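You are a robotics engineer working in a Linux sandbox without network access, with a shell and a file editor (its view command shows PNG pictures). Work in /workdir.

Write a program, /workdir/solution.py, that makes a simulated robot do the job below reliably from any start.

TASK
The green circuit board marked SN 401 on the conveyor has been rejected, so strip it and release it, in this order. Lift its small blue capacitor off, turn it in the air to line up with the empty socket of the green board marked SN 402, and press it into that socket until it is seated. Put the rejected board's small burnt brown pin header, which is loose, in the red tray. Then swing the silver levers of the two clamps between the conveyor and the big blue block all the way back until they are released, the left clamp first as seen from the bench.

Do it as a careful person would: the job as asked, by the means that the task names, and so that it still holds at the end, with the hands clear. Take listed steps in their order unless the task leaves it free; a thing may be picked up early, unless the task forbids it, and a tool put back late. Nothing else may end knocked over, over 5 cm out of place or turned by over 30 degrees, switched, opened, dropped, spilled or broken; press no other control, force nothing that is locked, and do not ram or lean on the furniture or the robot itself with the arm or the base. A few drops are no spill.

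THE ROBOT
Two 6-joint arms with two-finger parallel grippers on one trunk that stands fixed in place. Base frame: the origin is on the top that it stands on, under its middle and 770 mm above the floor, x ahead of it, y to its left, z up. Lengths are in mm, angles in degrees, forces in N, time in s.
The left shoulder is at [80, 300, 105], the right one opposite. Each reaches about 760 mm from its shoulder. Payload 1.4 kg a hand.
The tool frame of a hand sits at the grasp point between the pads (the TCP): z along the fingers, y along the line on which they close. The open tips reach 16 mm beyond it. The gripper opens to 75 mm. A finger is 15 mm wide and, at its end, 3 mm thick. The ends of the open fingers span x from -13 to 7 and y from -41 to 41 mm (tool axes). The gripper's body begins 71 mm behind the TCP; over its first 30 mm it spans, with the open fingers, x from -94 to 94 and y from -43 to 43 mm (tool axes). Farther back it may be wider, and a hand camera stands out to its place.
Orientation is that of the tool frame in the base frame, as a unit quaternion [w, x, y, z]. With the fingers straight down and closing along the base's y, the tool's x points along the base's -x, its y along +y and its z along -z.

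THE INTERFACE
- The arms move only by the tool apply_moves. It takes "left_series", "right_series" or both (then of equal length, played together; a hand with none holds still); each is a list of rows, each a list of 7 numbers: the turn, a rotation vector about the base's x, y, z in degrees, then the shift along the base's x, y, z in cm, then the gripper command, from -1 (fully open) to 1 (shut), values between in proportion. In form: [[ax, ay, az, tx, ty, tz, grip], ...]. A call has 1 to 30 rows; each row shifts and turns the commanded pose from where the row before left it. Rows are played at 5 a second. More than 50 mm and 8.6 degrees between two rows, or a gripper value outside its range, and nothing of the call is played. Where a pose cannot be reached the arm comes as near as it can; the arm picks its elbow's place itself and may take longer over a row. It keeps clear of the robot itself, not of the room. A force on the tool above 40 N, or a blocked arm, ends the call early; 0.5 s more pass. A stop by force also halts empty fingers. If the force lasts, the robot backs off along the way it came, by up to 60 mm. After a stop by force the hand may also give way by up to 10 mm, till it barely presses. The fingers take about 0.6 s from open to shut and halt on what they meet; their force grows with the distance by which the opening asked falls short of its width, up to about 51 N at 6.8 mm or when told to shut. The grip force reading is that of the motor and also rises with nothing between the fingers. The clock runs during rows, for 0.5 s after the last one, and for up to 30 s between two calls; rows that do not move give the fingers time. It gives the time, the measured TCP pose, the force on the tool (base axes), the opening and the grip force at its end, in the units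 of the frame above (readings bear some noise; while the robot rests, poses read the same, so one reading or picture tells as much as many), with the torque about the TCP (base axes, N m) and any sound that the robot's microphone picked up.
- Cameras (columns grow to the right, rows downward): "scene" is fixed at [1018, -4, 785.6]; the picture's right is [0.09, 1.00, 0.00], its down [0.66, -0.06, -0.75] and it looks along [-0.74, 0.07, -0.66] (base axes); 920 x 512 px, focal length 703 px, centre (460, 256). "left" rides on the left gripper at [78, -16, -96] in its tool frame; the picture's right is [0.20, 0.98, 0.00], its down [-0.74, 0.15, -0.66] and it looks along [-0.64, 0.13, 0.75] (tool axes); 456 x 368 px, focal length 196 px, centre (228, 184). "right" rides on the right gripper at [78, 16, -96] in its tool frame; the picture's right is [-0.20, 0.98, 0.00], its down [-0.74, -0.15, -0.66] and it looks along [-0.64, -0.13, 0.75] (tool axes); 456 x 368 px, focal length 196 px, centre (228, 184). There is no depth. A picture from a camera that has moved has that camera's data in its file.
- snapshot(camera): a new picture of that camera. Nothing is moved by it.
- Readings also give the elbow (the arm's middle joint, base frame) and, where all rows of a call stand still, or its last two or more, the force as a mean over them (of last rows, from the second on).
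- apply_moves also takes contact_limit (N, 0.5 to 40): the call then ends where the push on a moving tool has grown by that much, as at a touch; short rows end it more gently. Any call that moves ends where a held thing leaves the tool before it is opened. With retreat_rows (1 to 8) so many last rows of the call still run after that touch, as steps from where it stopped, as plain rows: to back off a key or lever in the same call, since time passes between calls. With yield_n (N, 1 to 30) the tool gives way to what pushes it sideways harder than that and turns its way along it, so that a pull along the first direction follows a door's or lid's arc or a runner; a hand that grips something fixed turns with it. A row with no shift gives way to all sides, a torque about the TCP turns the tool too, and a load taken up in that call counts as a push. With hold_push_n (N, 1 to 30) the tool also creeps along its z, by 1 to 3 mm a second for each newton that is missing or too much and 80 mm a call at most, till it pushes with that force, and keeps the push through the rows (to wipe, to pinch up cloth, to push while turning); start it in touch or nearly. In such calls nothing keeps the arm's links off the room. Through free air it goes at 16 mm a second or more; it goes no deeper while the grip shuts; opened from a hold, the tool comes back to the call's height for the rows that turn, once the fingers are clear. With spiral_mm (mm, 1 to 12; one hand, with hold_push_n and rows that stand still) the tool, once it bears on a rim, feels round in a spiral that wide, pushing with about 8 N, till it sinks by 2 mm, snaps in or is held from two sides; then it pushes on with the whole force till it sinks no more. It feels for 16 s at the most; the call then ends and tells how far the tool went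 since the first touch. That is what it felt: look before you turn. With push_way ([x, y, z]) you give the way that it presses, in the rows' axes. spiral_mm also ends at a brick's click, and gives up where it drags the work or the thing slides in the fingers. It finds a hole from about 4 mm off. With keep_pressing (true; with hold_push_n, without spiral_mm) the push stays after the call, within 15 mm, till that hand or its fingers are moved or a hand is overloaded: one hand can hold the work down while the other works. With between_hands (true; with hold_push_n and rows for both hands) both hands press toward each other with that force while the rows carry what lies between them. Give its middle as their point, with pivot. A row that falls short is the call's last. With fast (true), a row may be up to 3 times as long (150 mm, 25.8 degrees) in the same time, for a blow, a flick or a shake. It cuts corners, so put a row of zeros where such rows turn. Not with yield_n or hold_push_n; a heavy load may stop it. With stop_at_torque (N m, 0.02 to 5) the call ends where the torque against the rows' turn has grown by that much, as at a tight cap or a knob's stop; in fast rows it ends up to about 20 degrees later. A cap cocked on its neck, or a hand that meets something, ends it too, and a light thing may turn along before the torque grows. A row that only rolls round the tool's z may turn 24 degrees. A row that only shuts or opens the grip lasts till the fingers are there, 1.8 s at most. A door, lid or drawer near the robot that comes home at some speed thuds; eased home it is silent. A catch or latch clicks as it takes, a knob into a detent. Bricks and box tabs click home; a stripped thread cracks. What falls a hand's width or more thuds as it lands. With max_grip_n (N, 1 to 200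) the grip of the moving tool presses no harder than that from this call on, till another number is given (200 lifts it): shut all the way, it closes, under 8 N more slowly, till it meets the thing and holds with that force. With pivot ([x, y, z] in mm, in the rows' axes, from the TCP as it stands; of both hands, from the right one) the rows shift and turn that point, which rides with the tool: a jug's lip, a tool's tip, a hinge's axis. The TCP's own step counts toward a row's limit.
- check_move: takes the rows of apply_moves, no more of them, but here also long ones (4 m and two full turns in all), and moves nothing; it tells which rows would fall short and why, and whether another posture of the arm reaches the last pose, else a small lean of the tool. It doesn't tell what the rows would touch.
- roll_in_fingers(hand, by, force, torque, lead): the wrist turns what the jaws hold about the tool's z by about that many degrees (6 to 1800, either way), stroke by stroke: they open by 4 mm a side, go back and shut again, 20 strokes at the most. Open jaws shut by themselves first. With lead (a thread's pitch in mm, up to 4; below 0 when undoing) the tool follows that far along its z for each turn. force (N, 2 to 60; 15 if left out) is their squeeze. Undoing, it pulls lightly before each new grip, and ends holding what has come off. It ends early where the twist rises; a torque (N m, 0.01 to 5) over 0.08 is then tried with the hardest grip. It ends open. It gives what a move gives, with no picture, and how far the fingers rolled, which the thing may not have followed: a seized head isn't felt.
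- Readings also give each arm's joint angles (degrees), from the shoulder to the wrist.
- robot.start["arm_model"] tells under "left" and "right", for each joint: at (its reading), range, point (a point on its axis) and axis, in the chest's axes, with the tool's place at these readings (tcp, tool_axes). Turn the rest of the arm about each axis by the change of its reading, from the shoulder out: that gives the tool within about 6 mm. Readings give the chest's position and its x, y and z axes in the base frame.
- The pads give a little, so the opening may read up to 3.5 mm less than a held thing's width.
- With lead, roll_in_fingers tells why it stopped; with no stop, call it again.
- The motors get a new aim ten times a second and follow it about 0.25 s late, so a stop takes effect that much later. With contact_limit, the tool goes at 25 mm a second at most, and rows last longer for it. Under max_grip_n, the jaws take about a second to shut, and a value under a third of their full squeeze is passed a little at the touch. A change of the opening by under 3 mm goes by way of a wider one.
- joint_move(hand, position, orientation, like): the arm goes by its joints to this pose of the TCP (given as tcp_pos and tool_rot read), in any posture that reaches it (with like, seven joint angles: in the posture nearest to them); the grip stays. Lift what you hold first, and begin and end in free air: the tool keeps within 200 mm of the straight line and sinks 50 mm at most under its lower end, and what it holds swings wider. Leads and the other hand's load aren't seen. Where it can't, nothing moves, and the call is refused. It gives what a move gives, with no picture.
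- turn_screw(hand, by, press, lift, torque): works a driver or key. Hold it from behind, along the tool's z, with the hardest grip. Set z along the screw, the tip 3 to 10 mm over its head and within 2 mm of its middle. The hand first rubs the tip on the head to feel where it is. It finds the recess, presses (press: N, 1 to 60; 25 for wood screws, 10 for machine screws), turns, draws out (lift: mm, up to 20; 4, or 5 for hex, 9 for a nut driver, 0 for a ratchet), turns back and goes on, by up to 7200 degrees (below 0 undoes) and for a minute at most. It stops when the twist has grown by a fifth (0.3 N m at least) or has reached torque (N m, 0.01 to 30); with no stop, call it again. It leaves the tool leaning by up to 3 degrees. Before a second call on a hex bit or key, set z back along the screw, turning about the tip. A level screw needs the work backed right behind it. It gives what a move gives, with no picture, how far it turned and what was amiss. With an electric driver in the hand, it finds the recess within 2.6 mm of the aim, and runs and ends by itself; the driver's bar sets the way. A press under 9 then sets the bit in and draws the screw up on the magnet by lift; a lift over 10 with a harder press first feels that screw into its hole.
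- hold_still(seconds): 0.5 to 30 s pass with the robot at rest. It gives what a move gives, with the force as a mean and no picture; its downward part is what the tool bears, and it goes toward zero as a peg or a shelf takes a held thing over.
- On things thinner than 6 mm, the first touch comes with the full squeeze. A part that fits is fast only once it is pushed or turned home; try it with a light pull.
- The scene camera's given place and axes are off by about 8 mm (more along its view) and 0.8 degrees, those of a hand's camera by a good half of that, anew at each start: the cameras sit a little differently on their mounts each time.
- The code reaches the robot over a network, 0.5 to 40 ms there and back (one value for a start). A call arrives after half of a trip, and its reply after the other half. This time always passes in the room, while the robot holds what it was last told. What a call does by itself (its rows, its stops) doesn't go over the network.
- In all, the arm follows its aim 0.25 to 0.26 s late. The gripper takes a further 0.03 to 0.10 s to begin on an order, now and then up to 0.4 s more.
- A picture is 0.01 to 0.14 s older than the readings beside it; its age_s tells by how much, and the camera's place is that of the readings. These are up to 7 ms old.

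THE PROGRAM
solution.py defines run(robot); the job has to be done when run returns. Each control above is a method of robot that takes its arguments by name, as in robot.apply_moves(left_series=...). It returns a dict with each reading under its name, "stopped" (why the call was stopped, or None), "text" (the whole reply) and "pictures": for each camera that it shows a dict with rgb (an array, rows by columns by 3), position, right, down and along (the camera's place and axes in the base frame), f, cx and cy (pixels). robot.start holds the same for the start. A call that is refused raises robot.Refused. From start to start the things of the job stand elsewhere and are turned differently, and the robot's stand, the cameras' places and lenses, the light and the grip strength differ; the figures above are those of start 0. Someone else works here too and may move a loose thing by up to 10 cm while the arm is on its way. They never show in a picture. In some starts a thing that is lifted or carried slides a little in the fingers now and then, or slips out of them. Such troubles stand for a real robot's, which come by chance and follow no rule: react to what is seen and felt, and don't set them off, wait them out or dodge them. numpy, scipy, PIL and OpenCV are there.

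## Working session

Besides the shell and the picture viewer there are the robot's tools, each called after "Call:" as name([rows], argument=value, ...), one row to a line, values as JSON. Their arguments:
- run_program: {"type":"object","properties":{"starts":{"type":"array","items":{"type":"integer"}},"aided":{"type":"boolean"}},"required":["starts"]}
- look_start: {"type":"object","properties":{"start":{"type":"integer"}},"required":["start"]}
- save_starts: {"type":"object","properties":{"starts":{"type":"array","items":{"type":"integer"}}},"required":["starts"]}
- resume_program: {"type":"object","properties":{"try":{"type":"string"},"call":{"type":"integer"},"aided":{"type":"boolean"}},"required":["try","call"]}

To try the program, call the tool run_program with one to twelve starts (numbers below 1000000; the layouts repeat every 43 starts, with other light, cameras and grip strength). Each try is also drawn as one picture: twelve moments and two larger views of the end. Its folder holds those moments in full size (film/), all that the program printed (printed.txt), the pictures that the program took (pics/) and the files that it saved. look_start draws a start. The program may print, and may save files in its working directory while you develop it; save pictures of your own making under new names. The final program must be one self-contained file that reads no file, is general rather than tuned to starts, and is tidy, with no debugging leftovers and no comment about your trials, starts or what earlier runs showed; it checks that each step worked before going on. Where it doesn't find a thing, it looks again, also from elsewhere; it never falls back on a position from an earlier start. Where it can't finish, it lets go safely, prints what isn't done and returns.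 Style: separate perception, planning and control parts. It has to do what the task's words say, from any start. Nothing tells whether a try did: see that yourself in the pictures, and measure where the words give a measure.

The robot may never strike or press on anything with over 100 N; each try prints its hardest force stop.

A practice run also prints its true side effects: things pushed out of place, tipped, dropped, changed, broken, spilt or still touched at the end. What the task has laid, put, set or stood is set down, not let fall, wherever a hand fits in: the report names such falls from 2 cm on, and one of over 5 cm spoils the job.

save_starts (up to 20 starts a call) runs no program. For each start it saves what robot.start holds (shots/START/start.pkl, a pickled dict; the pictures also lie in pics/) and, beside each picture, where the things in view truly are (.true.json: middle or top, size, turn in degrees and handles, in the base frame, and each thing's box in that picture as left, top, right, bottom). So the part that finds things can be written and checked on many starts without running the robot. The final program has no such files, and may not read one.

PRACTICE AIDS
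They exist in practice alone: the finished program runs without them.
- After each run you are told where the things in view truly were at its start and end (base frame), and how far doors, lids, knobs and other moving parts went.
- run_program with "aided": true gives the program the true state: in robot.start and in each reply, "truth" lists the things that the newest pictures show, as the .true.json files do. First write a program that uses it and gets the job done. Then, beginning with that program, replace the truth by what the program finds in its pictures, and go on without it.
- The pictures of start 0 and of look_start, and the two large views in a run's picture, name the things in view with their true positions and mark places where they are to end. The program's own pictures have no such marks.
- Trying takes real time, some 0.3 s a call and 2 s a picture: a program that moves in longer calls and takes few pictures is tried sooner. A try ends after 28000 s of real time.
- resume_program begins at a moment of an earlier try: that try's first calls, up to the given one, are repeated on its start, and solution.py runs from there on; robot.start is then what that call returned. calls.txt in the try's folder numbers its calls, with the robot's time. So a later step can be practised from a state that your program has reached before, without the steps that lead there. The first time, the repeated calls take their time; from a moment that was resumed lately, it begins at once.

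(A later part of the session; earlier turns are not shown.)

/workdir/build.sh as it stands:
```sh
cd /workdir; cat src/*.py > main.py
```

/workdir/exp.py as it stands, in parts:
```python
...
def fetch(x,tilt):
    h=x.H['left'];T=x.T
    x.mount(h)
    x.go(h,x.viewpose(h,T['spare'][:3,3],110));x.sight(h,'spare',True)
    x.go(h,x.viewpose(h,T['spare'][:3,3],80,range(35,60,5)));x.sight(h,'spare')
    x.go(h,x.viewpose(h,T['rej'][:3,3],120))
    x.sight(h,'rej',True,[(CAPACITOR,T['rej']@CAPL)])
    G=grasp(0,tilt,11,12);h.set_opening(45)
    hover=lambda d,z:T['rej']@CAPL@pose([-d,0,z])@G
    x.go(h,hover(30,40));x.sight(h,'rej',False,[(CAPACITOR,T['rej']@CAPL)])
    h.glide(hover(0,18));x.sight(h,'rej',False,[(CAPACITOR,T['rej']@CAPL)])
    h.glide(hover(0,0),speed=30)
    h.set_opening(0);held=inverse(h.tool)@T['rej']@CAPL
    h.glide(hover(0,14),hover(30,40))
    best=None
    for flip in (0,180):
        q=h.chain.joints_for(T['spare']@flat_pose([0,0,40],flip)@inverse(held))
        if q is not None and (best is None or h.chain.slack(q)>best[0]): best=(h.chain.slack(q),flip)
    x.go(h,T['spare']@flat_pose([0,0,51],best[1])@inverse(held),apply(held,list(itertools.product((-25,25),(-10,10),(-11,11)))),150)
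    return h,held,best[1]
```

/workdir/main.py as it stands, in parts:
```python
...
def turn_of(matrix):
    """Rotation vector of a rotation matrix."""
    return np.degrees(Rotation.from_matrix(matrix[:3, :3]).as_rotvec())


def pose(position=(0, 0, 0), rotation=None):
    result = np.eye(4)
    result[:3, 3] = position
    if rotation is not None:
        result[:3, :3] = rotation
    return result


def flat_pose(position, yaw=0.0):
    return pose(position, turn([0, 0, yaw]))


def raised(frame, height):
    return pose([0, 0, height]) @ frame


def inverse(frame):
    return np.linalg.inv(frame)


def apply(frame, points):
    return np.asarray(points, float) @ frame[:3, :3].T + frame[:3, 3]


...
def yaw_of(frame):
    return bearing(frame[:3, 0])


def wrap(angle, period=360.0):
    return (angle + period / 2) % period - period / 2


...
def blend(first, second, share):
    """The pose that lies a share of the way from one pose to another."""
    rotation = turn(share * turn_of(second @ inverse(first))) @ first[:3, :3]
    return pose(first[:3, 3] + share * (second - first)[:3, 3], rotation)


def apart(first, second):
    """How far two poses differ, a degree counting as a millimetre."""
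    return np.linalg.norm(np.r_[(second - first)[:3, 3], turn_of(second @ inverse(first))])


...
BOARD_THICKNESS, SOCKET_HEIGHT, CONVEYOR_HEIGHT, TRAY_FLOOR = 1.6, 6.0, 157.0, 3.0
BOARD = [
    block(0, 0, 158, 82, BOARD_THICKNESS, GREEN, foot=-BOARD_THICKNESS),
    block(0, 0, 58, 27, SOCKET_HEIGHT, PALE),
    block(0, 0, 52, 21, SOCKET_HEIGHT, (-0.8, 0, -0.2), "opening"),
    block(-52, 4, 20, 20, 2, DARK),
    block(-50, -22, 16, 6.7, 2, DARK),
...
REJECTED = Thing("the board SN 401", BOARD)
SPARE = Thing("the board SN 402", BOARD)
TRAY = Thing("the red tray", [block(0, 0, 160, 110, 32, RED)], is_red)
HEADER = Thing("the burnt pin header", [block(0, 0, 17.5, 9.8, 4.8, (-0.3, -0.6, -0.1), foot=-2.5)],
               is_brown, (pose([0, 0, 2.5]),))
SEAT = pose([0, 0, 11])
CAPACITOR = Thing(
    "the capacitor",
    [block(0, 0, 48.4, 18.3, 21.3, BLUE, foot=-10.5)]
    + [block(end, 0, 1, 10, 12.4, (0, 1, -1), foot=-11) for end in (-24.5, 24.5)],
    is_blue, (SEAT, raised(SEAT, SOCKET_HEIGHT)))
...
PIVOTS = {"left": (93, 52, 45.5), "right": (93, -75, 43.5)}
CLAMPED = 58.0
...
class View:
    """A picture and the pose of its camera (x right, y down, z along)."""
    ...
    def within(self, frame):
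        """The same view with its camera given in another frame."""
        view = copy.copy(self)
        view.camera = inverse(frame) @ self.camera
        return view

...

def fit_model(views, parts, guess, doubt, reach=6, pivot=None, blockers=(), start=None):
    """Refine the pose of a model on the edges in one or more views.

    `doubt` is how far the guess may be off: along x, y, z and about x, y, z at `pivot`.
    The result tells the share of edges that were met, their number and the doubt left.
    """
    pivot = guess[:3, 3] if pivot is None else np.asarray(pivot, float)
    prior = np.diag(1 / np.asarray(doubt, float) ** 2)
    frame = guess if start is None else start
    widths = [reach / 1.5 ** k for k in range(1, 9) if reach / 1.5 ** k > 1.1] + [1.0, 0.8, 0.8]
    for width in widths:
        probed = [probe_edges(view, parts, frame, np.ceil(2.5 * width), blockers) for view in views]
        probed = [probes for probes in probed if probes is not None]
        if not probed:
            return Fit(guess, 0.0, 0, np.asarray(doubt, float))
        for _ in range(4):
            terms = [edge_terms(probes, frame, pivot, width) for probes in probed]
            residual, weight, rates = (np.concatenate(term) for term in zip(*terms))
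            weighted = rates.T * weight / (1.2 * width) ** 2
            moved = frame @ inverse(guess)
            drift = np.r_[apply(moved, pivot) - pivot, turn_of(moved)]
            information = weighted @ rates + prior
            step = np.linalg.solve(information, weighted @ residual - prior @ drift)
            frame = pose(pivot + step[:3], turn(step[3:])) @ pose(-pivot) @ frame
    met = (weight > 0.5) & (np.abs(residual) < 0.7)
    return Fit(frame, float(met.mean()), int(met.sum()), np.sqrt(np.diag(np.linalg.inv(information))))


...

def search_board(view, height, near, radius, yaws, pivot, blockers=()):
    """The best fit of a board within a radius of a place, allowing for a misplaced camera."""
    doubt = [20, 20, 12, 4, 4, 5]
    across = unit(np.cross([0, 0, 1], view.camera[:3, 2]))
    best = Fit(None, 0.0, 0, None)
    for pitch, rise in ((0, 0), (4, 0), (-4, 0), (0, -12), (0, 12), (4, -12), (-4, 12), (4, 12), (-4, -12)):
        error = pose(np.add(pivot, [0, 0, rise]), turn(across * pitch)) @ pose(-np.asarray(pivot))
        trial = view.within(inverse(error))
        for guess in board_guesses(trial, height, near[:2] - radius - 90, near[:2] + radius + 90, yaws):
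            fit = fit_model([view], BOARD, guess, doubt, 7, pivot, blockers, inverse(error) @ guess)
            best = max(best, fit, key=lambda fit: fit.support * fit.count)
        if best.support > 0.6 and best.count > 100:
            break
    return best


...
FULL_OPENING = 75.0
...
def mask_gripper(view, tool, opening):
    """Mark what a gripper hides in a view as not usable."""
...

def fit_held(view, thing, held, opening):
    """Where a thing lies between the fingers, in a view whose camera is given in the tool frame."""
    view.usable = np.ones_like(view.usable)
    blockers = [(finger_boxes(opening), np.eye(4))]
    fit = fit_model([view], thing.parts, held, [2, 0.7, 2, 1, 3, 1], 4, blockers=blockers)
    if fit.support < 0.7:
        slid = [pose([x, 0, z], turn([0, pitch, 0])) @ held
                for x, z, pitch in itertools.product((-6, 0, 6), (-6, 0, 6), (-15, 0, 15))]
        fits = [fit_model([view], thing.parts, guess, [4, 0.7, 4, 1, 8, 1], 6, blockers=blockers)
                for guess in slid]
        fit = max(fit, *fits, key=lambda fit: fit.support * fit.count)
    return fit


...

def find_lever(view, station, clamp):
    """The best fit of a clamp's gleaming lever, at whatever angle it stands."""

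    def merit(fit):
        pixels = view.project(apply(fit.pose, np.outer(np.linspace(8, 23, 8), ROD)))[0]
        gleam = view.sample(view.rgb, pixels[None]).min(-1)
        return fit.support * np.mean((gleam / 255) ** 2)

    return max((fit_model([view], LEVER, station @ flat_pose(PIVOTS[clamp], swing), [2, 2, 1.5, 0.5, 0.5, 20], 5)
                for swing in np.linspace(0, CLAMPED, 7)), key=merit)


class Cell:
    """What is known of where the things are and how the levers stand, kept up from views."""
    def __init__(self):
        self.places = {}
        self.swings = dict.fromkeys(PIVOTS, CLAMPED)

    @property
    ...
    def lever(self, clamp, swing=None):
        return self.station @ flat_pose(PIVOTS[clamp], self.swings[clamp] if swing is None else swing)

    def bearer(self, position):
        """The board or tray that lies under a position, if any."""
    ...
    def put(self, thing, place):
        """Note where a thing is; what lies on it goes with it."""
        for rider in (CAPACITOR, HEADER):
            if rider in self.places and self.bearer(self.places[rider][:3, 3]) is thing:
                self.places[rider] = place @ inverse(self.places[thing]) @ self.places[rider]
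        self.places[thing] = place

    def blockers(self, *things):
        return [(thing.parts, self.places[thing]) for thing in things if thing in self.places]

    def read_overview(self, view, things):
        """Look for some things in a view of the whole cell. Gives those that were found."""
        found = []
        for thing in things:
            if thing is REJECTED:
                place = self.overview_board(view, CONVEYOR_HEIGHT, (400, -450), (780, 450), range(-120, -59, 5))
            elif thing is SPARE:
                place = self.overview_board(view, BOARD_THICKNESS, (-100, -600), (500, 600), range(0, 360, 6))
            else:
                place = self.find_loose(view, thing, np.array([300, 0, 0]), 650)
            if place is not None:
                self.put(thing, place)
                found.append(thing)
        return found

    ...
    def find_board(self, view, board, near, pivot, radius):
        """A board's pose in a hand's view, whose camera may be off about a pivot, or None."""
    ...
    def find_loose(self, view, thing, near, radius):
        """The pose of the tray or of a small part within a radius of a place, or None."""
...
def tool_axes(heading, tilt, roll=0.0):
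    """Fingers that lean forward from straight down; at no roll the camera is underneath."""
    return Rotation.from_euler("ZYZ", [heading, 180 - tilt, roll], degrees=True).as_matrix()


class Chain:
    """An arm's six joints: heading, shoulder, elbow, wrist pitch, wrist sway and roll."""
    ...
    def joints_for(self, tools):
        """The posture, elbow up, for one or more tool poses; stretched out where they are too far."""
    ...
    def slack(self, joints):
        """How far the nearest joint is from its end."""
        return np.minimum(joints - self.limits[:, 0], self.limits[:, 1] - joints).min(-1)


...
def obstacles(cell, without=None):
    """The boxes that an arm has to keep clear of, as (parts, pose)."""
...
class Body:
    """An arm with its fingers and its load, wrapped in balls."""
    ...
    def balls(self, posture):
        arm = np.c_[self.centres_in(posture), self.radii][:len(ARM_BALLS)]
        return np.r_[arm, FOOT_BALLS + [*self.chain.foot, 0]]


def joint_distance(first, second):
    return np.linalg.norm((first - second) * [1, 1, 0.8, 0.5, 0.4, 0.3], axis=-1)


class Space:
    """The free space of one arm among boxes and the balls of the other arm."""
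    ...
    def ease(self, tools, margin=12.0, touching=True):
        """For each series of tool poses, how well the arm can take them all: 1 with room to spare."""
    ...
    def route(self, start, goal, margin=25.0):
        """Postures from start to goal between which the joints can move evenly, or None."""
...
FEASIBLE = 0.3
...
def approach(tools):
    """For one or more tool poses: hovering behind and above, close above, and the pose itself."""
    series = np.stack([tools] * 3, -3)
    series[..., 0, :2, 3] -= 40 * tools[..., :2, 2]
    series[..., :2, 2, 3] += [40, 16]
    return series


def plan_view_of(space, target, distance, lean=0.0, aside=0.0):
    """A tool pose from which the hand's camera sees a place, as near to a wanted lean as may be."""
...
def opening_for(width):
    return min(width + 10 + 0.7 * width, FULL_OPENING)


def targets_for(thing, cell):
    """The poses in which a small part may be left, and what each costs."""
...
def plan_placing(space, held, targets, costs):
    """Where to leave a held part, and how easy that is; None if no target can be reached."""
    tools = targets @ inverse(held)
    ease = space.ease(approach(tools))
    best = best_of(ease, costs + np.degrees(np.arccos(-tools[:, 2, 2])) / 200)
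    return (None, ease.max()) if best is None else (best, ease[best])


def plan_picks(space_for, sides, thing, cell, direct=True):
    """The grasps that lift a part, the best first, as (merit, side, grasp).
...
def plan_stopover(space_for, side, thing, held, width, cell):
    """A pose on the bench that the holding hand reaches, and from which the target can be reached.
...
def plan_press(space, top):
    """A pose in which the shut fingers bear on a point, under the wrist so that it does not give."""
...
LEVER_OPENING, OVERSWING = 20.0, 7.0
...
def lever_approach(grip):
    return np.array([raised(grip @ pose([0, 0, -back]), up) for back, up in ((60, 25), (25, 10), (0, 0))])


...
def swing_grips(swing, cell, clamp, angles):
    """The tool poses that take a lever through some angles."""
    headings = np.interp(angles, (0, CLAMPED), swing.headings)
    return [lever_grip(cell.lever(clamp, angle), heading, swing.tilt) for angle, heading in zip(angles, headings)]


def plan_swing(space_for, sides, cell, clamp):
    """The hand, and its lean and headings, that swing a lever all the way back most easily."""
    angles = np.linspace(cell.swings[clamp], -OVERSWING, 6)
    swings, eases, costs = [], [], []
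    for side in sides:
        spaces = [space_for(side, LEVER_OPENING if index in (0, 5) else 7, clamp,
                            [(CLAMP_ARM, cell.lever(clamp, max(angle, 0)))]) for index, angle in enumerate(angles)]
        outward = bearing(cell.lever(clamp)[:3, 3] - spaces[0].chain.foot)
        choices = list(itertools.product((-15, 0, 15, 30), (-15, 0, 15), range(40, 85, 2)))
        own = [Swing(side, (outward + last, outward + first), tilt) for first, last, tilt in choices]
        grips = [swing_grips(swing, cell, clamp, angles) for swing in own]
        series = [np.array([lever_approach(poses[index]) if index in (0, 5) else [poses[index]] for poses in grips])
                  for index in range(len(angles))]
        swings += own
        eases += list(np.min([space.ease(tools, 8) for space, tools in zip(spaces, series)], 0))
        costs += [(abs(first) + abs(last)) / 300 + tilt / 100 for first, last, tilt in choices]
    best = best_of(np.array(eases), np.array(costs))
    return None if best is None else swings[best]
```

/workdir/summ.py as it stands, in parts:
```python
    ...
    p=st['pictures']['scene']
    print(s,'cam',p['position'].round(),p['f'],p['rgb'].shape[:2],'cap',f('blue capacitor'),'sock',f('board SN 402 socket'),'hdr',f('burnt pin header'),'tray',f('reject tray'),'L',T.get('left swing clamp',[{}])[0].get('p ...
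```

```bash
cd /workdir && cat > src/p_hand.py <<'E'


# ======================================================================================
# Control
# ======================================================================================


class Trouble(Exception):
    """A step did not go as planned."""


Sighting = namedtuple("Sighting", "motors board height visit")
Load = namedtuple("Load", "thing held width")


class Hand:
    """An arm, steered in true coordinates: the motors' readings plus the errors it has learnt."""

    def __init__(self, robot, side):
        self.robot, self.side = robot, side
        self.motors = Chain(robot.start["arm_model"][side], np.array(robot.start["chest position"]))
        self.chain = copy.copy(self.motors)
        self.errors = np.zeros(7)
        self.sightings = []
        self.load = None
        self.prepared = False
        self.outward = 1 if side == "left" else -1
        self.rest = np.array([65.0 * self.outward, -20, 85, 70, 0, 0])
        self.note(robot.start)
        self.aim = self.reading
        self.grip = -1.0
        self.given_mount = inverse(self.reading) @ View(robot.start["pictures"][side]).camera
        self.mount = self.given_mount

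    def note(self, reply):
        rotation = Rotation.from_quat(np.roll(reply[f"{self.side}_tool_rot"], -1)).as_matrix()
        self.reading = pose(reply[f"{self.side}_tcp_pos"], rotation)
        self.force = np.array(reply[f"{self.side}_ft_force"])
        self.opening = reply[f"{self.side}_gripper_width"]

    @property
    def posture(self):
        return self.motors.joints_for(self.reading) + self.errors[:6]

    @property
    def aimed_posture(self):
        return self.motors.joints_for(self.aim) + self.errors[:6]

    @property
    def tool(self):
        return self.chain.tool(self.posture)

    @property
    def goal(self):
        """The true pose that the tool was last told to take."""
        return self.chain.tool(self.aimed_posture)

    @property
    def body(self):
        load = apply(self.load.held, self.load.thing.corners) if self.load else ()
        return Body(self.chain, self.side, self.opening, load)

    def grips(self, width):
        return -4 < self.opening - width < 2.5

    def play(self, postures):
        """Run through postures, one row each."""
        targets = self.motors.tool(np.array(postures) - self.errors[:6])
        for first in range(0, len(targets), 30):
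            batch = [self.aim, *targets[first:first + 30]]
            rows = [[*turn_of(after @ inverse(before)).tolist(), *((after - before)[:3, 3] / 10).tolist(), self.grip]
                    for before, after in zip(batch, batch[1:])]
            try:
                reply = self.robot.apply_moves(**{f"{self.side}_series": rows})
            except self.robot.Refused as refusal:
                raise Trouble(f"a move was refused: {refusal}") from refusal
            self.note(reply)
            self.aim = self.reading if reply["stopped"] else batch[-1]
            if self.load and self.opening < self.load.width / 2:
                lost, self.load = self.load.thing, None
                raise Trouble(f"{lost.name} has left the fingers")
            if reply["stopped"]:
                raise Trouble(f"the {self.side} arm was stopped: {reply['stopped']}")

    def follow(self, way, speed):
        """Go along a way of postures, easing in and out; speed is that of the tool in mm/s."""
        dense = np.concatenate([np.linspace(a, b, 12, endpoint=False) for a, b in zip(way, way[1:])] + [way[-1:]])
        tools = self.chain.tool(dense)
        shifts = np.linalg.norm(np.diff(tools[:, :3, 3], axis=0), axis=1)
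        turns = Rotation.from_matrix(tools[1:, :3, :3] @ tools[:-1, :3, :3].transpose(0, 2, 1))
        lengths = np.r_[0, np.cumsum(np.maximum(shifts, 5.5 * np.degrees(turns.magnitude())) + 1e-6)]
        count = int(lengths[-1] / (speed / 5)) + 1
        pace = np.ones(count) if count < 2 else np.r_[0.3, 0.7, np.ones(count - 1), 0.7, 0.3]
        stations = np.cumsum(pace) / pace.sum() * lengths[-1]
        self.play(np.array([np.interp(stations, lengths, joint) for joint in dense.T]).T)

    def glide(self, *targets, speed=60.0):
        """Move the tool in straight lines through some poses."""
        poses = [self.goal, *targets]
        way = self.chain.joints_for([blend(first, second, share) for first, second in zip(poses, poses[1:])
                                     for share in np.linspace(0, 1, 6)[1:]])
        if self.chain.slack(way).min() < -12:
            raise Trouble(f"the {self.side} arm does not reach there")
        self.follow([self.aimed_posture, *way], speed)

    def nudge(self, shift, speed=30.0):
        self.glide(pose(shift) @ self.goal, speed=speed)

    def settle(self, target, tolerance, tries=4):
        """Glide to a pose and then make up for what the joints' friction leaves of the way."""
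        self.glide(target, speed=30)
        for _ in range(tries):
            error = (target - self.tool)[:3, 3]
            if np.linalg.norm(error * [1, 1, 0.5]) < tolerance:
                break
            self.nudge(0.7 * np.clip(error, -3, 3))

    def set_opening(self, opening):
        self.grip = float(1 - 2 * opening / FULL_OPENING)
        self.play([self.aimed_posture])

    def look(self):
        """A view from the hand's camera, placed as well as is known, with the gripper masked."""
        view = View(self.robot.snapshot(camera=self.side)["pictures"][self.side])
        self.reading = view.camera @ inverse(self.given_mount)
        view.camera = self.tool @ self.mount
        mask_gripper(view, self.tool, self.opening)
        return view

    def learn(self, board, height, visit):
        """Refit the arm's errors to a new sighting of a level board of known height.

        Sightings of one visit show the board at one place. Gives the shift of what was just seen.
        """
        before = self.tool
        self.sightings.append(Sighting(self.posture - self.errors[:6], inverse(before) @ board, height, visit))
        motors, boards, heights, visits = (np.array(column) for column in zip(*self.sightings))
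        same = (visits[:, None] == visits) / np.sum(visits[:, None] == visits, 1, keepdims=True)
        weights = np.where(visits == visit, 1.0, 0.4)[:, None]

        def misfit(errors):
            seen = self.motors.tool(motors + errors[:6]) @ boards
            level = np.c_[seen[:, 2, 3] + errors[6] - heights, 110 * seen[:, :2, 2]]
            places = np.c_[seen[:, :2, 3], 110 * seen[:, :2, 0]]
            return np.r_[(weights * np.c_[level, places - same @ places]).ravel(),
                         errors / [0.7, 1, 1.2, 2, 2.5, 2.5, 3]]

        self.errors = least_squares(misfit, self.errors, loss="soft_l1", f_scale=2).x
        self.chain.foot = self.motors.foot + [0, 0, self.errors[6]]
        self.chain.limits = self.motors.limits + self.errors[:6, None]
        return self.tool @ inverse(before)
E
cat > src/q_rig.py <<'E'


class Rig:
    """Both arms and the cameras: gets about the cell, one arm at a time, and finds things in it."""

    def __init__(self, robot):
        self.robot = robot
        self.hands = {side: Hand(robot, side) for side in ("left", "right")}
        self.active = self.hands["left"]
        self.cell = Cell()
        self.visits = {REJECTED: 0, SPARE: 1}

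    def other(self, hand):
        return self.hands["right" if hand.side == "left" else "left"]

    def space_for(self, side, opening, without=None, extra=()):
        """The space of an empty hand while the other arm rests."""
        hand = self.hands[side]
        other = self.other(hand)
        return Space(Body(hand.chain, side, opening), obstacles(self.cell, without) + list(extra),
                     other.body.balls(other.rest))

    def space_of(self, hand):
        """The space of a hand as things stand now."""
        other = self.other(hand)
        return Space(hand.body, obstacles(self.cell, hand.load and hand.load.thing), other.body.balls(other.posture))

    def go_to(self, hand, posture):
        if joint_distance(hand.aimed_posture, posture) > 0.1:
            way = self.space_of(hand).route(hand.aimed_posture, posture)
            if way is None:
                raise Trouble(f"the {hand.side} arm has no free way")
            hand.follow(way, 150.0 if hand.load else 200.0)

    def travel(self, hand, tool):
        self.park(self.other(hand))
        self.active = hand
        self.go_to(hand, hand.chain.joints_for(tool))

    def park(self, hand):
        if joint_distance(hand.aimed_posture, hand.rest) > 8:
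            self.go_to(hand, hand.rest)

    def overview(self, *things):
        """Look for things with the scene camera, the arms out of the way. Gives those found."""
        for hand in self.hands.values():
            self.park(hand)
        return self.cell.read_overview(self.scene_view(), things)

    def scene_view(self):
        return View(self.robot.snapshot(camera="scene")["pictures"]["scene"])

    def survey(self):
        """Clear the view and find the boards and the tray."""
        self.cell.read_overview(View(self.robot.start["pictures"]["scene"]), [REJECTED])
        for hand in self.hands.values():
            hand.glide(pose([-60, 0, 130]) @ hand.goal, speed=200)
        found = self.overview(REJECTED, SPARE, TRAY, CAPACITOR)
        for thing in (REJECTED, SPARE, TRAY):
            if thing not in found:
                self.locate(thing)

    def prepare(self, hand):
        """Once for each hand: find how its camera sits, and learn its errors from a board."""
        if hand.prepared:
            return
        hand.set_opening(FULL_OPENING)
        views = []
        for x, y, heading in ((200, 140, -60), (260, 200, -20), (170, 60, -80), (230, 330, 20)):
            tool = pose([x, y * hand.outward, 90], tool_axes(heading * hand.outward, -5))
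            if self.space_of(hand).ease(tool[None, None], 40, False)[0] > 0.7:
                self.travel(hand, tool)
                views.append(hand.look())
                views[-1].camera, views[-1].usable[:] = hand.given_mount, 1
                fit = fit_fingers(views, hand.side)
                if fit.support > 0.75:
                    break
        if not views or fit.support < 0.5:
            raise Trouble(f"the {hand.side} camera does not make out its fingers")
        hand.mount, hand.prepared = inverse(fit.pose) @ hand.given_mount, True
        if SPARE in self.cell.places:
            for distance, lean in ((110, 0), (80, 40)):
                self.visit(hand, SPARE, self.cell.places[SPARE][:3, 3], distance, lean)

    def register(self, hand, view, board, near, radius):
        """Find a board in a hand's view, and correct the arm and the view by it."""
        place = self.cell.find_board(view, board, near, hand.tool[:3, 3], radius)
        if place is None:
            return False
        if board is SPARE and apart(place, self.cell.places.get(board, place)) > 20:
            self.end_visit(board)
        shift = hand.learn(place, CONVEYOR_HEIGHT if board is REJECTED else BOARD_THICKNESS, self.visits[board])
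        view.camera = shift @ view.camera
        self.cell.put(board, shift @ place)
        return True

    def end_visit(self, board):
        """Note that a board may have moved, so that its old sightings do not count as its place."""
        self.visits[board] = max(self.visits.values()) + 1

    def observe(self, hand, thing, near, radius=0):
        """Look for a thing from where a hand is. Gives the view if it shows the thing."""
        view = hand.look()
        if thing in (REJECTED, SPARE):
            return view if self.register(hand, view, thing, near, radius) else None
        board = REJECTED if near[2] > CONVEYOR_HEIGHT / 2 else SPARE
        if board in self.cell.places:
            middle = self.cell.places[board][:3, 3]
            if np.linalg.norm(middle - near) < 200:
                self.register(hand, view, board, middle, 120 if self.cell.bearer(near) is board else 0)
        place = self.cell.find_loose(view, thing, near, max(radius, 40))
        if place is None:
            return None
        self.cell.put(thing, place)
        return view

    def visit(self, hand, thing, near, distance, lean=0, aside=0):
        """Look for a thing from a good viewpoint on a place, if the hand has one."""
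        tool = plan_view_of(self.space_of(hand), near, distance, lean, aside)
        if tool is None:
            return None
        self.travel(hand, tool)
        return self.observe(hand, thing, near, 180)

    def places_to_search(self, thing):
        """Where to look for a thing, from how far, and from how far aside: the likeliest first."""
        places = self.cell.places
        if thing in places:
            yield places[thing][:3, 3], 160 if thing is TRAY else 110, 0
            yield places[thing][:3, 3], 170, -40
        if thing in (CAPACITOR, HEADER):
            yield places[REJECTED][:3, 3], 110, 20
        if self.overview(thing):
            yield places[thing][:3, 3], 130, 0
            yield places[thing][:3, 3], 130, 40
        if thing is not REJECTED:
            for y, x in itertools.product((150, 0, -150, -300, 300, 450, -450), (300, 150)):
                yield np.array([x, y, 0.0]), 150, 0
        if thing not in (SPARE, TRAY):
            for y in (100, -50, 250, -200):
                yield np.array([540, y, CONVEYOR_HEIGHT]), 140, 0

    def locate(self, thing, hand=None):
        """Find a thing with the camera of the given hand, or of any. Gives the hand that saw it."""
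        for near, distance, aside in self.places_to_search(thing):
            for seeker in [hand] if hand else [self.active, self.other(self.active)]:
                if plan_view_of(self.space_for(seeker.side, FULL_OPENING), near, distance, 0, aside) is not None:
                    self.prepare(seeker)
                    if self.visit(seeker, thing, near, distance, 0, aside):
                        return seeker
                    break
        raise Trouble(f"{thing.name} was not found")
E
cat > src/r_job.py <<'E'


class Job:
    """The steps of the task. Each looks, acts, and looks again until it sees that it is done."""

    RELEASED = 9.0

    def __init__(self, robot):
        self.rig = Rig(robot)
        self.cell, self.places = self.rig.cell, self.rig.cell.places

    @staticmethod
    def persist(attempt, tries):
        """Repeat an attempt until it reports success."""
        for _ in range(tries):
            try:
                if attempt():
                    return
            except Trouble as trouble:
                print(f"Trying again: {trouble}.")
        raise Trouble("it did not work in several tries")

    # Moving a small part

    def move(self, thing, finished):
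        """Take a part to its target, through stopovers if need be, until `finished` says so."""

        def attempt():
            hand = self.rig.active
            if not hand.load:
                hand = self.rig.locate(thing)
                if finished(hand):
                    return True
                hand = self.fetch(thing, hand)
            self.deliver(hand)
            return False

        self.persist(attempt, 10)

    def fetch(self, thing, seeker):
        """Pick a part up with the hand that suits best, and give that hand."""
        for sides in (self.rig.hands, None):
            picks = (plan_picks(self.rig.space_for, sides or [seeker.side], thing, self.cell)
                     or plan_picks(self.rig.space_for, sides or [seeker.side], thing, self.cell, direct=False))
            if not picks:
                raise Trouble(f"no hand can take {thing.name} where it lies")
            _, side, grasp = picks[0]
            if side == seeker.side:
                break
            seeker = self.rig.locate(thing, self.rig.hands[side])
        self.pick(seeker, thing, grasp)
        return seeker

    def pick(self, hand, thing, grasp):
        planned = self.places[thing]
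        hand.set_opening(opening_for(grasp.width))
        self.rig.travel(hand, approach(planned @ grasp.tool)[0])
        try:
            seen = self.rig.observe(hand, thing, planned[:3, 3])
            if not seen or apart(planned, self.places[thing]) > 20:
                raise Trouble(f"{thing.name} is not where it was")
            planned = self.places[thing]
            hand.glide(approach(planned @ grasp.tool)[1])
            self.rig.observe(hand, thing, planned[:3, 3])
            if apart(planned, self.places[thing]) > 15:
                raise Trouble(f"{thing.name} is not where it was")
            hand.settle(self.places[thing] @ grasp.tool, 1.5, 2)
            held = inverse(grasp.tool)
            held[[0, 2], 3] = (inverse(hand.tool) @ self.places[thing])[[0, 2], 3]
            hand.set_opening(0)
            if not hand.grips(grasp.width):
                hand.set_opening(opening_for(grasp.width))
                raise Trouble(f"the fingers did not get hold of {thing.name}")
            hand.load = Load(thing, held, grasp.width)
            del self.places[thing]
        finally:
            self.back_out(hand)

    def back_out(self, hand):
        hand.glide(*approach(hand.goal)[1::-1])

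    def watch_load(self, hand, view):
        """See how the capacitor lies in the fingers, for it may have slid."""
        fit = fit_held(view.within(hand.tool), hand.load.thing, hand.load.held, hand.opening)
        if fit.support > 0.5:
            hand.load = hand.load._replace(held=fit.pose)

    def placing(self, hand):
        """The best pose at its target for what a hand holds, or None if it reaches none."""
        thing = hand.load.thing
        targets, costs = targets_for(thing, self.cell)
        best, _ = plan_placing(self.rig.space_for(hand.side, opening_for(hand.load.width)), hand.load.held,
                               targets, costs)
        return None if best is None else targets[best]

    def deliver(self, hand):
        """Carry a part to its target, turning it on the way, or to a stopover for a new grasp."""
        thing = hand.load.thing
        home = SPARE if thing is CAPACITOR else TRAY
        target = self.placing(hand)
        if target is not None:
            lookout = raised(approach(target @ inverse(hand.load.held))[0], 40)
            if self.rig.space_of(hand).ease(lookout[None, None], 25, False)[0] > FEASIBLE:
                self.rig.travel(hand, lookout)
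            self.rig.end_visit(SPARE)
            view = self.rig.observe(hand, home, self.places[home][:3, 3], 150)
            if not view:
                self.rig.locate(home, hand)
            elif thing is CAPACITOR:
                self.watch_load(hand, view)
            target = self.placing(hand)
        if target is None:
            self.stop_over(hand)
        elif thing is CAPACITOR:
            self.insert(hand, inverse(self.places[SPARE]) @ target)
        else:
            self.set_down(hand, target, TRAY)

    def stop_over(self, hand):
        stop = plan_stopover(self.rig.space_for, hand.side, *hand.load, self.cell)
        if stop is None:
            raise Trouble(f"there is no place to take {hand.load.thing.name} anew")
        self.set_down(hand, stop)

    def set_down(self, hand, place, container=None):
        series = approach(place @ inverse(hand.load.held))
        self.rig.travel(hand, series[0])
        if container:
            planned = self.places[container]
            self.rig.observe(hand, container, planned[:3, 3], 150)
            if apart(planned, self.places[container]) > 20:
                raise Trouble(f"{container.name} is not where it was")
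        try:
            hand.glide(*series[1:], speed=40)
            self.let_go(hand)
        finally:
            self.back_out(hand)

    def let_go(self, hand):
        (thing, held, width), hand.load = hand.load, None
        place = hand.tool @ held
        self.places[thing] = flat_pose(place[:3, 3], yaw_of(place))
        hand.set_opening(opening_for(width))

    # The capacitor

    def insert(self, hand, seat):
        """Line the capacitor up over the socket by sight and lower it in."""

        def tool_at(height, shift=0.0):
            return self.places[SPARE] @ seat @ pose([shift, 0, height]) @ inverse(hand.load.held)

        def line_up():
            before = tool_at(0)
            view = self.rig.observe(hand, SPARE, self.places[SPARE][:3, 3])
            if not view:
                raise Trouble(f"{SPARE.name} is not where it was")
            self.watch_load(hand, view)
            if apart(before, tool_at(0)) > 8 and self.placing(hand) is None:
                raise Trouble(f"{CAPACITOR.name} has slid in the fingers")

        self.rig.travel(hand, tool_at(24))
        try:
            line_up()
            for shift in (0.0, 0.0, 1.2, -1.2):
                hand.glide(tool_at(SOCKET_HEIGHT + 3.5), speed=30)
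                line_up()
                hand.settle(tool_at(SOCKET_HEIGHT + 2.5, shift), 0.6)
                hand.nudge([0, 0, (tool_at(-3) - hand.tool)[2, 3]], speed=12)
                self.rig.end_visit(SPARE)
                if (hand.tool - tool_at(0))[2, 3] < SOCKET_HEIGHT - 2.5:
                    break
                hand.nudge([0, 0, 13])
            else:
                hand.glide(tool_at(SOCKET_HEIGHT), speed=12)
            hand.nudge(0.7 * (hand.tool - hand.goal)[:3, 3])
            self.let_go(hand)
        finally:
            self.back_out(hand)

    def measure_seat(self, hand):
        """How far the capacitor is from its seat, seen from two sides: a pose in the socket's frame."""
        views = []
        for aside in (-45, 45, 0):
            view = self.rig.visit(hand, SPARE, self.places[SPARE][:3, 3], 60, 35, aside)
            if view:
                views.append(view.within(self.places[SPARE]))
            if len(views) == 2:
                guess = inverse(self.places[SPARE]) @ self.places[CAPACITOR]
                fit = max((fit_model(views, CAPACITOR.parts, start, [3, 3, 4, 4, 5, 3], 6, blockers=[(BOARD, np.eye(4))])
                           for start in (guess, SEAT)), key=lambda fit: fit.support)
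                if fit.support > 0.55:
                    self.places[CAPACITOR] = self.places[SPARE] @ fit.pose
                    return fit.pose @ inverse(SEAT)
        raise Trouble(f"{CAPACITOR.name} cannot be made out in its socket")

    def press(self, hand):
        """Press on the middle of the capacitor's top with the shut fingers."""

        def bearing_pose():
            tool = plan_press(self.rig.space_for(hand.side, 0, CAPACITOR), apply(self.places[SPARE], [0, 0, 22]))
            if tool is None:
                raise Trouble(f"the {hand.side} hand cannot press on {CAPACITOR.name}")
            return tool

        hand.set_opening(0)
        self.rig.travel(hand, raised(bearing_pose(), 35))
        if not self.rig.observe(hand, SPARE, self.places[SPARE][:3, 3]):
            raise Trouble(f"{SPARE.name} is not where it was")
        try:
            hand.settle(raised(bearing_pose(), 9), 1.5, 2)
            free = hand.force[2]
            hand.nudge([0, 0, -10], speed=15)
            for _ in range(6):
                if hand.force[2] - free > 18:
                    break
                hand.nudge([0, 0, -1.5])
        finally:
            self.rig.end_visit(SPARE)
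            self.back_out(hand)

    def capacitor_seated(self, hand):
        """If the capacitor is in the socket, press it home; tells whether it is seated then."""
        offset = inverse(self.places[SPARE]) @ self.places[CAPACITOR]
        if np.linalg.norm(offset[:2, 3]) > 12 or abs(wrap(yaw_of(offset), 180)) > 8:
            return False
        self.press(hand)
        offset = self.measure_seat(hand)
        rise = apply(offset, CAPACITOR.corners + SEAT[:3, 3])[:, 2].max() - apply(SEAT, CAPACITOR.corners)[:, 2].max()
        if 1.5 < rise < 4.5:
            raise Trouble(f"{CAPACITOR.name} still stands {rise:.1f} mm too high")
        return rise <= 1.5

    def move_capacitor(self):
        self.rig.survey()
        self.move(CAPACITOR, self.capacitor_seated)

    # The header

    def header_in_tray(self, hand):
        if self.places[HEADER][2, 3] > CONVEYOR_HEIGHT / 2:
            return False
        self.rig.locate(TRAY, hand)
        return self.cell.bearer(self.places[HEADER][:3, 3]) is TRAY

    def move_header(self):
        self.rig.overview(TRAY)
        self.move(HEADER, self.header_in_tray)

    # The clamps

    def read_lever(self, hand, clamp):
        """Look at a lever from where a hand is, and note how it stands. Tells whether it was seen."""
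        view = hand.look()
        self.rig.register(hand, view, REJECTED, None, 0)
        return self.cell.read_lever(view, clamp)

    def swing_lever(self, hand, clamp, swing):
        """Take hold of a lever, the hand standing before it, and swing it back to its stop."""

        def grips():
            return swing_grips(swing, self.cell, clamp, np.linspace(self.cell.swings[clamp], -OVERSWING, 12))

        try:
            hand.glide(lever_approach(grips()[0])[1])
            self.read_lever(hand, clamp)
            hand.settle(grips()[0], 2, 2)
            hand.set_opening(0)
            if not hand.grips(7):
                raise Trouble(f"the fingers did not get hold of the {clamp} lever")
            hand.glide(*grips()[1:], speed=50)
            self.cell.swings[clamp] = 0.0
            self.rig.end_visit(REJECTED)
        finally:
            hand.set_opening(LEVER_OPENING)
            hand.glide(*lever_approach(hand.goal)[1::-1])

    def release(self, clamp):
        def attempt():
            swing = plan_swing(self.rig.space_for, self.rig.hands, self.cell, clamp)
            if swing is None:
                raise Trouble(f"no hand can swing the {clamp} lever")
            hand = self.rig.locate(REJECTED, self.rig.hands[swing.side])
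            hand.set_opening(LEVER_OPENING)
            planned = self.cell.swings[clamp]
            before = lever_approach(swing_grips(swing, self.cell, clamp, [planned])[0])[0]
            for height in (0, 25, 50):
                self.rig.travel(hand, raised(before, height))
                if self.read_lever(hand, clamp):
                    break
            else:
                raise Trouble(f"the {clamp} lever was not found")
            if self.cell.swings[clamp] < self.RELEASED:
                return True
            if abs(self.cell.swings[clamp] - planned) > 15:
                raise Trouble(f"the {clamp} lever stands otherwise than thought")
            self.swing_lever(hand, clamp, swing)
            return self.read_lever(hand, clamp) and self.cell.swings[clamp] < self.RELEASED

        self.persist(attempt, 5)

    # The end

    def withdraw(self):
        """Set down what is still held, and take both arms out of the way."""
        for hand in (self.rig.active, self.rig.other(self.rig.active)):
            try:
                if hand.load:
                    self.stop_over(hand)
                self.rig.park(hand)
            except Trouble as trouble:
                print(f"The {hand.side} arm stays where it is: {trouble}.")


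def run(robot):
    job = Job(robot)
    steps = [("seat the capacitor in SN 402", job.move_capacitor),
             ("put the header in the red tray", job.move_header),
             ("release the left clamp", lambda: job.release("left")),
             ("release the right clamp", lambda: job.release("right"))]
    for number, (name, step) in enumerate(steps):
        try:
            step()
        except Trouble as trouble:
            print(f"Could not {name}: {trouble}.")
            print("Not done: " + "; ".join(name for name, _ in steps[number:]) + ".")
            break
    else:
        print("All steps are done.")
    job.withdraw()
E
python - <<'E'
s=open('/workdir/src/g_cell.py').read()
s=s.replace('''        self.swings = dict.fromkeys(PIVOTS, CLAMPED)
''','''        self.pivots = dict(PIVOTS)
        self.swings = dict.fromkeys(PIVOTS, CLAMPED)
''').replace("flat_pose(PIVOTS[clamp], self.swings","flat_pose(self.pivots[clamp], self.swings")
s=s.replace('''        self.places[thing] = place

    def blockers''','''        self.places[thing] = place

    def blockers''')
s=s.replace('''        """Note where a thing is; what lies on it goes with it."""
''','''        """Note where a thing is; what lies on it goes with it."""
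        if thing.colour and abs(wrap(yaw_of(place) - yaw_of(self.places.get(thing, place)))) > 90:
            place = place @ flat_pose((0, 0, 0), 180)
''')
s+='''
    def read_lever(self, view, clamp):
        """Note where a clamp's lever is and how it stands. Tells whether the view shows it."""
        fit = find_lever(view, self.station, clamp)
        if fit.support < 0.6 or fit.count < 8:
            return False
        lever = inverse(self.station) @ fit.pose
        self.pivots[clamp], self.swings[clamp] = lever[:3, 3], float(np.clip(yaw_of(lever), 0, CLAMPED))
        return True
'''
open('/workdir/src/g_cell.py','w').write(s)
s=open('/workdir/src/m_plans.py').read()
s=s.replace("space.ease(tools, 8)","space.ease(tools)")
open('/workdir/src/m_plans.py','w').write(s)
E
cat > harness.py <<'E'
"""dev only: wraps main.py, logs views/truth/events"""
import sys,os,pickle,time,functools,traceback
sys.path.insert(0,'/workdir')
import numpy as np
import main as M
np.set_printoptions(precision=1,suppress=True,linewidth=200)
LOG=[];EV=open('events.txt','w');S=dict(t=0,truth=None,job=None,depth=0)
def ev(*a): print('%5.1f'%S['t'],' '*S['depth'],*a,file=EV,flush=True)
def things(r):
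    t=r.get('truth')
    if t is None: return None
    return t['things'] if isinstance(t,dict) else t
class Proxy:
    def __init__(s,r): s.r=r;s.start=r.start;s.Refused=r.Refused
    def apply_moves(s,**k):
        r=s.r.apply_moves(**k);S['t']=r.get('time',S['t'])
        for key in r:
            if 'sound' in key and r[key]: ev('SOUND',r[key])
            if 'reach' in key or 'clear' in key: ev('NOTE',key,r[key])
        if r['stopped']: ev('STOP',r['stopped'])
        return r
    def snapshot(s,**k):
        r=s.r.snapshot(**k);S['truth']=things(r);return r
def short(a):
    if isinstance(a,M.Hand): return a.side[0]
    if isinstance(a,M.Thing): return a.name.split()[-1]
    if isinstance(a,M.Grasp): return 'w%.0f t%.0f'%(a.width,np.degrees(np.arccos(-a.tool[2,2])))
    if isinstance(a,M.Swing): return '%s t%d %s'%(a.side,a.tilt,np.array(a.headings))
    if isinstance(a,np.ndarray) and a.shape==(4,4): return '%s/%.1f'%(a[:3,3],M.yaw_of(a))
    if isinstance(a,M.Fit): return 'fit %.2f n%d %s'%(a.support,a.count,short(a.pose) if a.pose is not None else None)
    if isinstance(a,M.View): return 'v%s'%getattr(a,'n','')
    if isinstance(a,list): return ','.join(short(x) for x in a)
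    if callable(a): return ''
    return str(a)
def trace(cls,name,before=True,after=None):
    f=getattr(cls,name)
    @functools.wraps(f)
    def g(s,*a,**k):
        if before: ev(name,*[short(x) for x in a])
        S['depth']+=before
        try: r=f(s,*a,**k)
        except M.Trouble as t:
            if not getattr(t,'told',0): ev('TROUBLE',t);t.told=1
            raise
        finally: S['depth']-=before
        if after: after(s,r,*a)
        return r
    setattr(cls,name,g)
for n in 'pick deliver stop_over set_down insert press release swing_lever withdraw'.split(): trace(M.Job,n)
trace(M.Job,'measure_seat',True,lambda s,r,*a:ev('seat',r[:3,3],M.turn_of(r)))
trace(M.Job,'let_go',False,lambda s,r,h:ev('let go',short(h.tool)))
trace(M.Job,'watch_load',False,lambda s,r,h,v:ev('held',short(S['held']),M.turn_of(h.load.held)))
for n in 'locate prepare'.split(): trace(M.Rig,n)
trace(M.Rig,'overview',False,lambda s,r,*a:ev('overview',*[short(t)+short(s.cell.places[t]) for t in r]))
def seen(s,r,h,t,*a):
    ev('observe',short(t),'v%d'%(len(LOG)-1),short(s.cell.places[t]) if r else 'NOT SEEN');LOG[-1]['places']={k.name.split()[-1]:v for k,v in s.cell.places.items()}
trace(M.Rig,'observe',False,seen)
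trace(M.Rig,'register',False,lambda s,r,h,v,b,*a:ev('  reg',short(b),r and '%.2f n%d'%(S['fit'].support,S['fit'].count),h.errors))
def lev(s,r,v,c):
    ev('lever',c,short(v),r,'%.2f n%d'%(S['lev'].support,S['lev'].count),'%.1f'%s.swings[c],np.subtract(s.pivots[c],M.PIVOTS[c]),[t.get('now') for t in S['truth'] or [] if t['name']==c+' swing clamp']);LOG[-1]['places']={k.name.split()[-1]:v for k,v in s.places.items()}
trace(M.Cell,'read_lever',False,lev)
trace(M.Hand,'settle',False,lambda s,r,t,*a:ev('settled',(s.tool-t)[:3,3]))
trace(M.Hand,'set_opening',False,lambda s,r,o:o==0 and ev('shut',s.opening))
def nudged(s,r,d,*a):
    if abs(d[2])>1.4 and not d[0]: ev('nudge %.1f'%d[2],(s.tool-s.goal)[:3,3],s.tool[:3,3],s.force)
trace(M.Hand,'nudge',False,nudged)
def keep(name,key,cond=lambda *a:True):
    f=getattr(M,name)
    def g(*a,**k):
        r=f(*a,**k)
        if cond(*a): S[key]=r
        return r
    setattr(M,name,g)
keep('fit_held','held');keep('find_lever','lev');keep('fit_model','fit',lambda v,p,*a:p is M.BOARD);keep('search_board','fit')
ff=M.fit_fingers
def fit_fingers(*a): r=ff(*a);ev('mount',short(r));return r
M.fit_fingers=fit_fingers
def log(v,**k):
    v.n=len(LOG);LOG.append(dict(view=v,truth=S['truth'],t=S['t'],**k))
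trace(M.Hand,'look',False,lambda s,v:log(v,hand=s,side=s.side,opening=s.opening,mount=s.mount,load=s.load and (s.load.thing.name,s.load.held)))
trace(M.Rig,'scene_view',False,lambda s,v:log(v,side='scene'))
def run(robot):
    t=time.process_time()
    try: M.run(Proxy(robot))
    except Exception: print(traceback.format_exc()[-900:])
    finally:
        for e in LOG: e.pop('hand',0);e['view'].rgb=np.clip(e['view'].rgb,0,255).astype(np.uint8)
        pickle.dump(LOG,open('log.pkl','wb'));print('sim %.0fs cpu %.0fs views %d'%(S['t'],time.process_time()-t,len(LOG)))
E
cat > solution.py <<'E'
import sys
sys.path.insert(0,'/workdir')
from harness import run
E
cp solution.py dev_solution.py; sh build.sh; python -c "import main"; df -h /workdir | tail -1; du -sh runs
```

```text
/dev/vda        252G  2.2G   79G   3% /
521M	runs
```

Call:
run_program(starts=[0], aided=true)

```text
start 0: the program ran to its end; ended at 10 s after 2 calls; force stops 0; side effects: none; picture: runs/018_start0/film.png
truly, at the start (base frame, mm): blue capacitor middle [524.0, 124.0, 174.0], turned -48.0 degrees; board SN 402 socket top [242.0, 121.0, 2.0], turned 53.0 degrees; burnt pin header middle [495.0, 124.0, 162.0], turned -90.0 degrees; reject tray middle [192.0, -149.0, 16.0], turned -32.0 degrees; left swing clamp middle [594.0, 187.0, 199.0], turned to 58.0 degrees (shut 0.0, open 58.0); right swing clamp middle [594.0, 59.0, 198.0], turned to 58.0 degrees (shut 0.0, open 58.0); board carrier middle [524.0, -376.0, 156.0], turned -90.0 degrees; left clamp piston middle [568.0, 192.0, 169.0], slid to 1.6 (shut 0.0, open 4.0); board carrier middle [524.0, 124.0, 156.0], turned -90.0 degrees; circuit board middle [524.0, 124.0, 159.0], turned -90.0 degrees; small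 pin header middle [625.0, -308.0, 165.0], turned -115.0 degrees; small pin header middle [628.0, -332.0, 165.0], turned -68.0 degrees; small pin header middle [631.0, -356.0, 165.0], turned -71.0 degrees; small pin header middle [625.0, -380.0, 165.0], turned -74.0 degrees; small pin header middle [654.0, -312.0, 165.0], turned -77.0 degrees; small pin header middle [651.0, -360.0, 165.0], turned -83.0 degrees
truly, at the end (base frame, mm): blue capacitor middle [524.0, 124.0, 174.0], turned -48.0 degrees; board SN 402 socket top [242.0, 121.0, 2.0], turned 53.0 degrees; burnt pin header middle [495.0, 124.0, 162.0], turned -90.0 degrees; reject tray middle [192.0, -149.0, 16.0], turned -32.0 degrees; left swing clamp middle [594.0, 187.0, 199.0], turned to 58.0 degrees (shut 0.0, open 58.0); right swing clamp middle [594.0, 59.0, 198.0], turned to 58.0 degrees (shut 0.0, open 58.0); stop button middle [195.0, -580.0, 60.0], slid to -0.0 (shut 0.0, open 3.0); reverse button middle [195.0, -520.0, 60.0], slid to -0.0 (shut 0.0, open 3.0); forward button middle [195.0, -640.0, 60.0], slid to -0.0 (shut 0.0, open 3.0); main switch middle [205.0, -445.0, 65.0], turned to 90.0 degrees (shut 0.0, open 90.0); tester lid middle [150.0, 760.0, 94.0], turned to -0.0 degrees (shut 0.0, open 100.0); lamp switch middle [280.0, -445.0, 65.0], turned to 0.0 degrees (shut 0.0, open 90.0); emergency stop switch middle [215.0, -740.0, 79.0], slid to 0.0 (shut 0.0, open 8.0); test button middle [-2.0, 665.0, 65.0], slid to -0.0 (shut 0.0, open 3.0); measure button middle [-43.0, -590.0, 41.0], slid to -0.0 (shut 0.0, open 3.0); tester power switch middle [-5.0, 850.0, 70.0], turned to 0.0 degrees (shut 0.0, open 90.0)
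truly, parts that move: left swing clamp turns from 0 (shut) to 58 (open) degrees: 58 at the start, 58 to 58 on the way, 58 at the end; right swing clamp turns from 0 (shut) to 58 (open) degrees: 58 at the start, 58 to 58 on the way, 58 at the end; left clamp piston slides from 0 (shut) to 4 (open) mm: 1.6 at the start, 1.6 to 1.6 on the way, 1.6 at the end; tester lid turns from 0 (shut) to 100 (open) degrees: -0 at the start, -0 to -0 on the way, -0 at the end; test button slides from 0 (shut) to 3 (open) mm: -0 at the start, -0 to -0 on the way, -0 at the end; stop button slides from 0 (shut) to 3 (open) mm: -0 at the start, -0 to -0 on the way, -0 at the end; tester power switch turns from 0 (shut) to 90 (open) degrees: 0 at the start, 0 to 0 on the way, 0 at the end; reverse button slides from 0 (shut) to 3 (open) mm: -0 at the start, -0 to -0 on the way, -0 at the end
Could not seat the capacitor in SN 402: the left arm does not reach there.
Not done: seat the capacitor in SN 402; put the header in the red tray; release the left clamp; release the right clamp.
sim 10s cpu 2s views 0
```

```bash
cd /workdir && python - <<'E'
s=open('/workdir/src/q_rig.py').read()
s=s.replace('''        for hand in self.hands.values():
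            hand.glide(pose([-60, 0, 130]) @ hand.goal, speed=200)
''','')
open('/workdir/src/q_rig.py','w').write(s)
E
sh build.sh
```

```text
(no output)
```

Call:
run_program(starts=[0], aided=true)

```text
start 0: the program ran to its end; ended at 196 s after 112 calls; force stops 0; side effects: none; picture: runs/019_start0/film.png
truly, at the start (base frame, mm): blue capacitor middle [524.0, 124.0, 174.0], turned -48.0 degrees; board SN 402 socket top [242.0, 121.0, 2.0], turned 53.0 degrees; burnt pin header middle [495.0, 124.0, 162.0], turned -90.0 degrees; reject tray middle [192.0, -149.0, 16.0], turned -32.0 degrees; left swing clamp middle [594.0, 187.0, 199.0], turned to 58.0 degrees (shut 0.0, open 58.0); right swing clamp middle [594.0, 59.0, 198.0], turned to 58.0 degrees (shut 0.0, open 58.0); board carrier middle [524.0, -376.0, 156.0], turned -90.0 degrees; left clamp piston middle [568.0, 192.0, 169.0], slid to 1.6 (shut 0.0, open 4.0); board carrier middle [524.0, 124.0, 156.0], turned -90.0 degrees; circuit board middle [524.0, 124.0, 159.0], turned -90.0 degrees; small pin header middle [625.0, -308.0, 165.0], turned -115.0 degrees; small pin header middle [628.0, -332.0, 165.0], turned -68.0 degrees; small pin header middle [631.0, -356.0, 165.0], turned -71.0 degrees; small pin header middle [625.0, -380.0, 165.0], turned -74.0 degrees; small pin header middle [654.0, -312.0, 165.0], turned -77.0 degrees; small pin header middle [651.0, -360.0, 165.0], turned -83.0 degrees
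truly, at the end (base frame, mm): blue capacitor middle [242.0, 120.0, 13.0], turned -127.0 degrees; board SN 402 socket top [242.0, 120.0, 2.0], turned 53.0 degrees; burnt pin header middle [186.0, -151.0, 10.0], turned 147.0 degrees; reject tray middle [187.0, -147.0, 16.0], turned -32.0 degrees; left swing clamp middle [614.0, 201.0, 199.0], turned to -0.0 degrees (shut 0.0, open 58.0); right swing clamp middle [614.0, 73.0, 198.0], turned to 0.7 degrees (shut 0.0, open 58.0); stop button middle [195.0, -580.0, 60.0], slid to -0.0 (shut 0.0, open 3.0); reverse button middle [195.0, -520.0, 60.0], slid to -0.0 (shut 0.0, open 3.0); forward button middle [195.0, -640.0, 60.0], slid to -0.0 (shut 0.0, open 3.0); main switch middle [205.0, -445.0, 65.0], turned to 90.0 degrees (shut 0.0, open 90.0); tester lid middle [150.0, 760.0, 94.0], turned to -0.0 degrees (shut 0.0, open 100.0); emergency stop switch middle [215.0, -740.0, 79.0], slid to 0.0 (shut 0.0, open 8.0); lamp switch middle [280.0, -445.0, 65.0], turned to 0.0 degrees (shut 0.0, open 90.0); test button middle [-2.0, 665.0, 65.0], slid to -0.0 (shut 0.0, open 3.0); measure button middle [-43.0, -590.0, 41.0], slid to -0.0 (shut 0.0, open 3.0); tester power switch middle [-5.0, 850.0, 70.0], turned to 0.0 degrees (shut 0.0, open 90.0)
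truly, parts that move: left swing clamp turns from 0 (shut) to 58 (open) degrees: 58 at the start, -0 to 58 on the way, -0 at the end; right swing clamp turns from 0 (shut) to 58 (open) degrees: 58 at the start, 0.7 to 58 on the way, 0.7 at the end; left clamp piston slides from 0 (shut) to 4 (open) mm: 1.6 at the start, -0 to 1.6 on the way, -0 at the end; tester lid turns from 0 (shut) to 100 (open) degrees: -0 at the start, -0 to -0 on the way, -0 at the end; test button slides from 0 (shut) to 3 (open) mm: -0 at the start, -0 to -0 on the way, -0 at the end; stop button slides from 0 (shut) to 3 (open) mm: -0 at the start, -0 to -0 on the way, -0 at the end; tester power switch turns from 0 (shut) to 90 (open) degrees: 0 at the start, 0 to 0 on the way, 0 at the end; reverse button slides from 0 (shut) to 3 (open) mm: -0 at the start, -0 to -0 on the way, -0 at the end
Trying again: the burnt pin header is not where it was.
All steps are done.
sim 196s cpu 32s views 34
```

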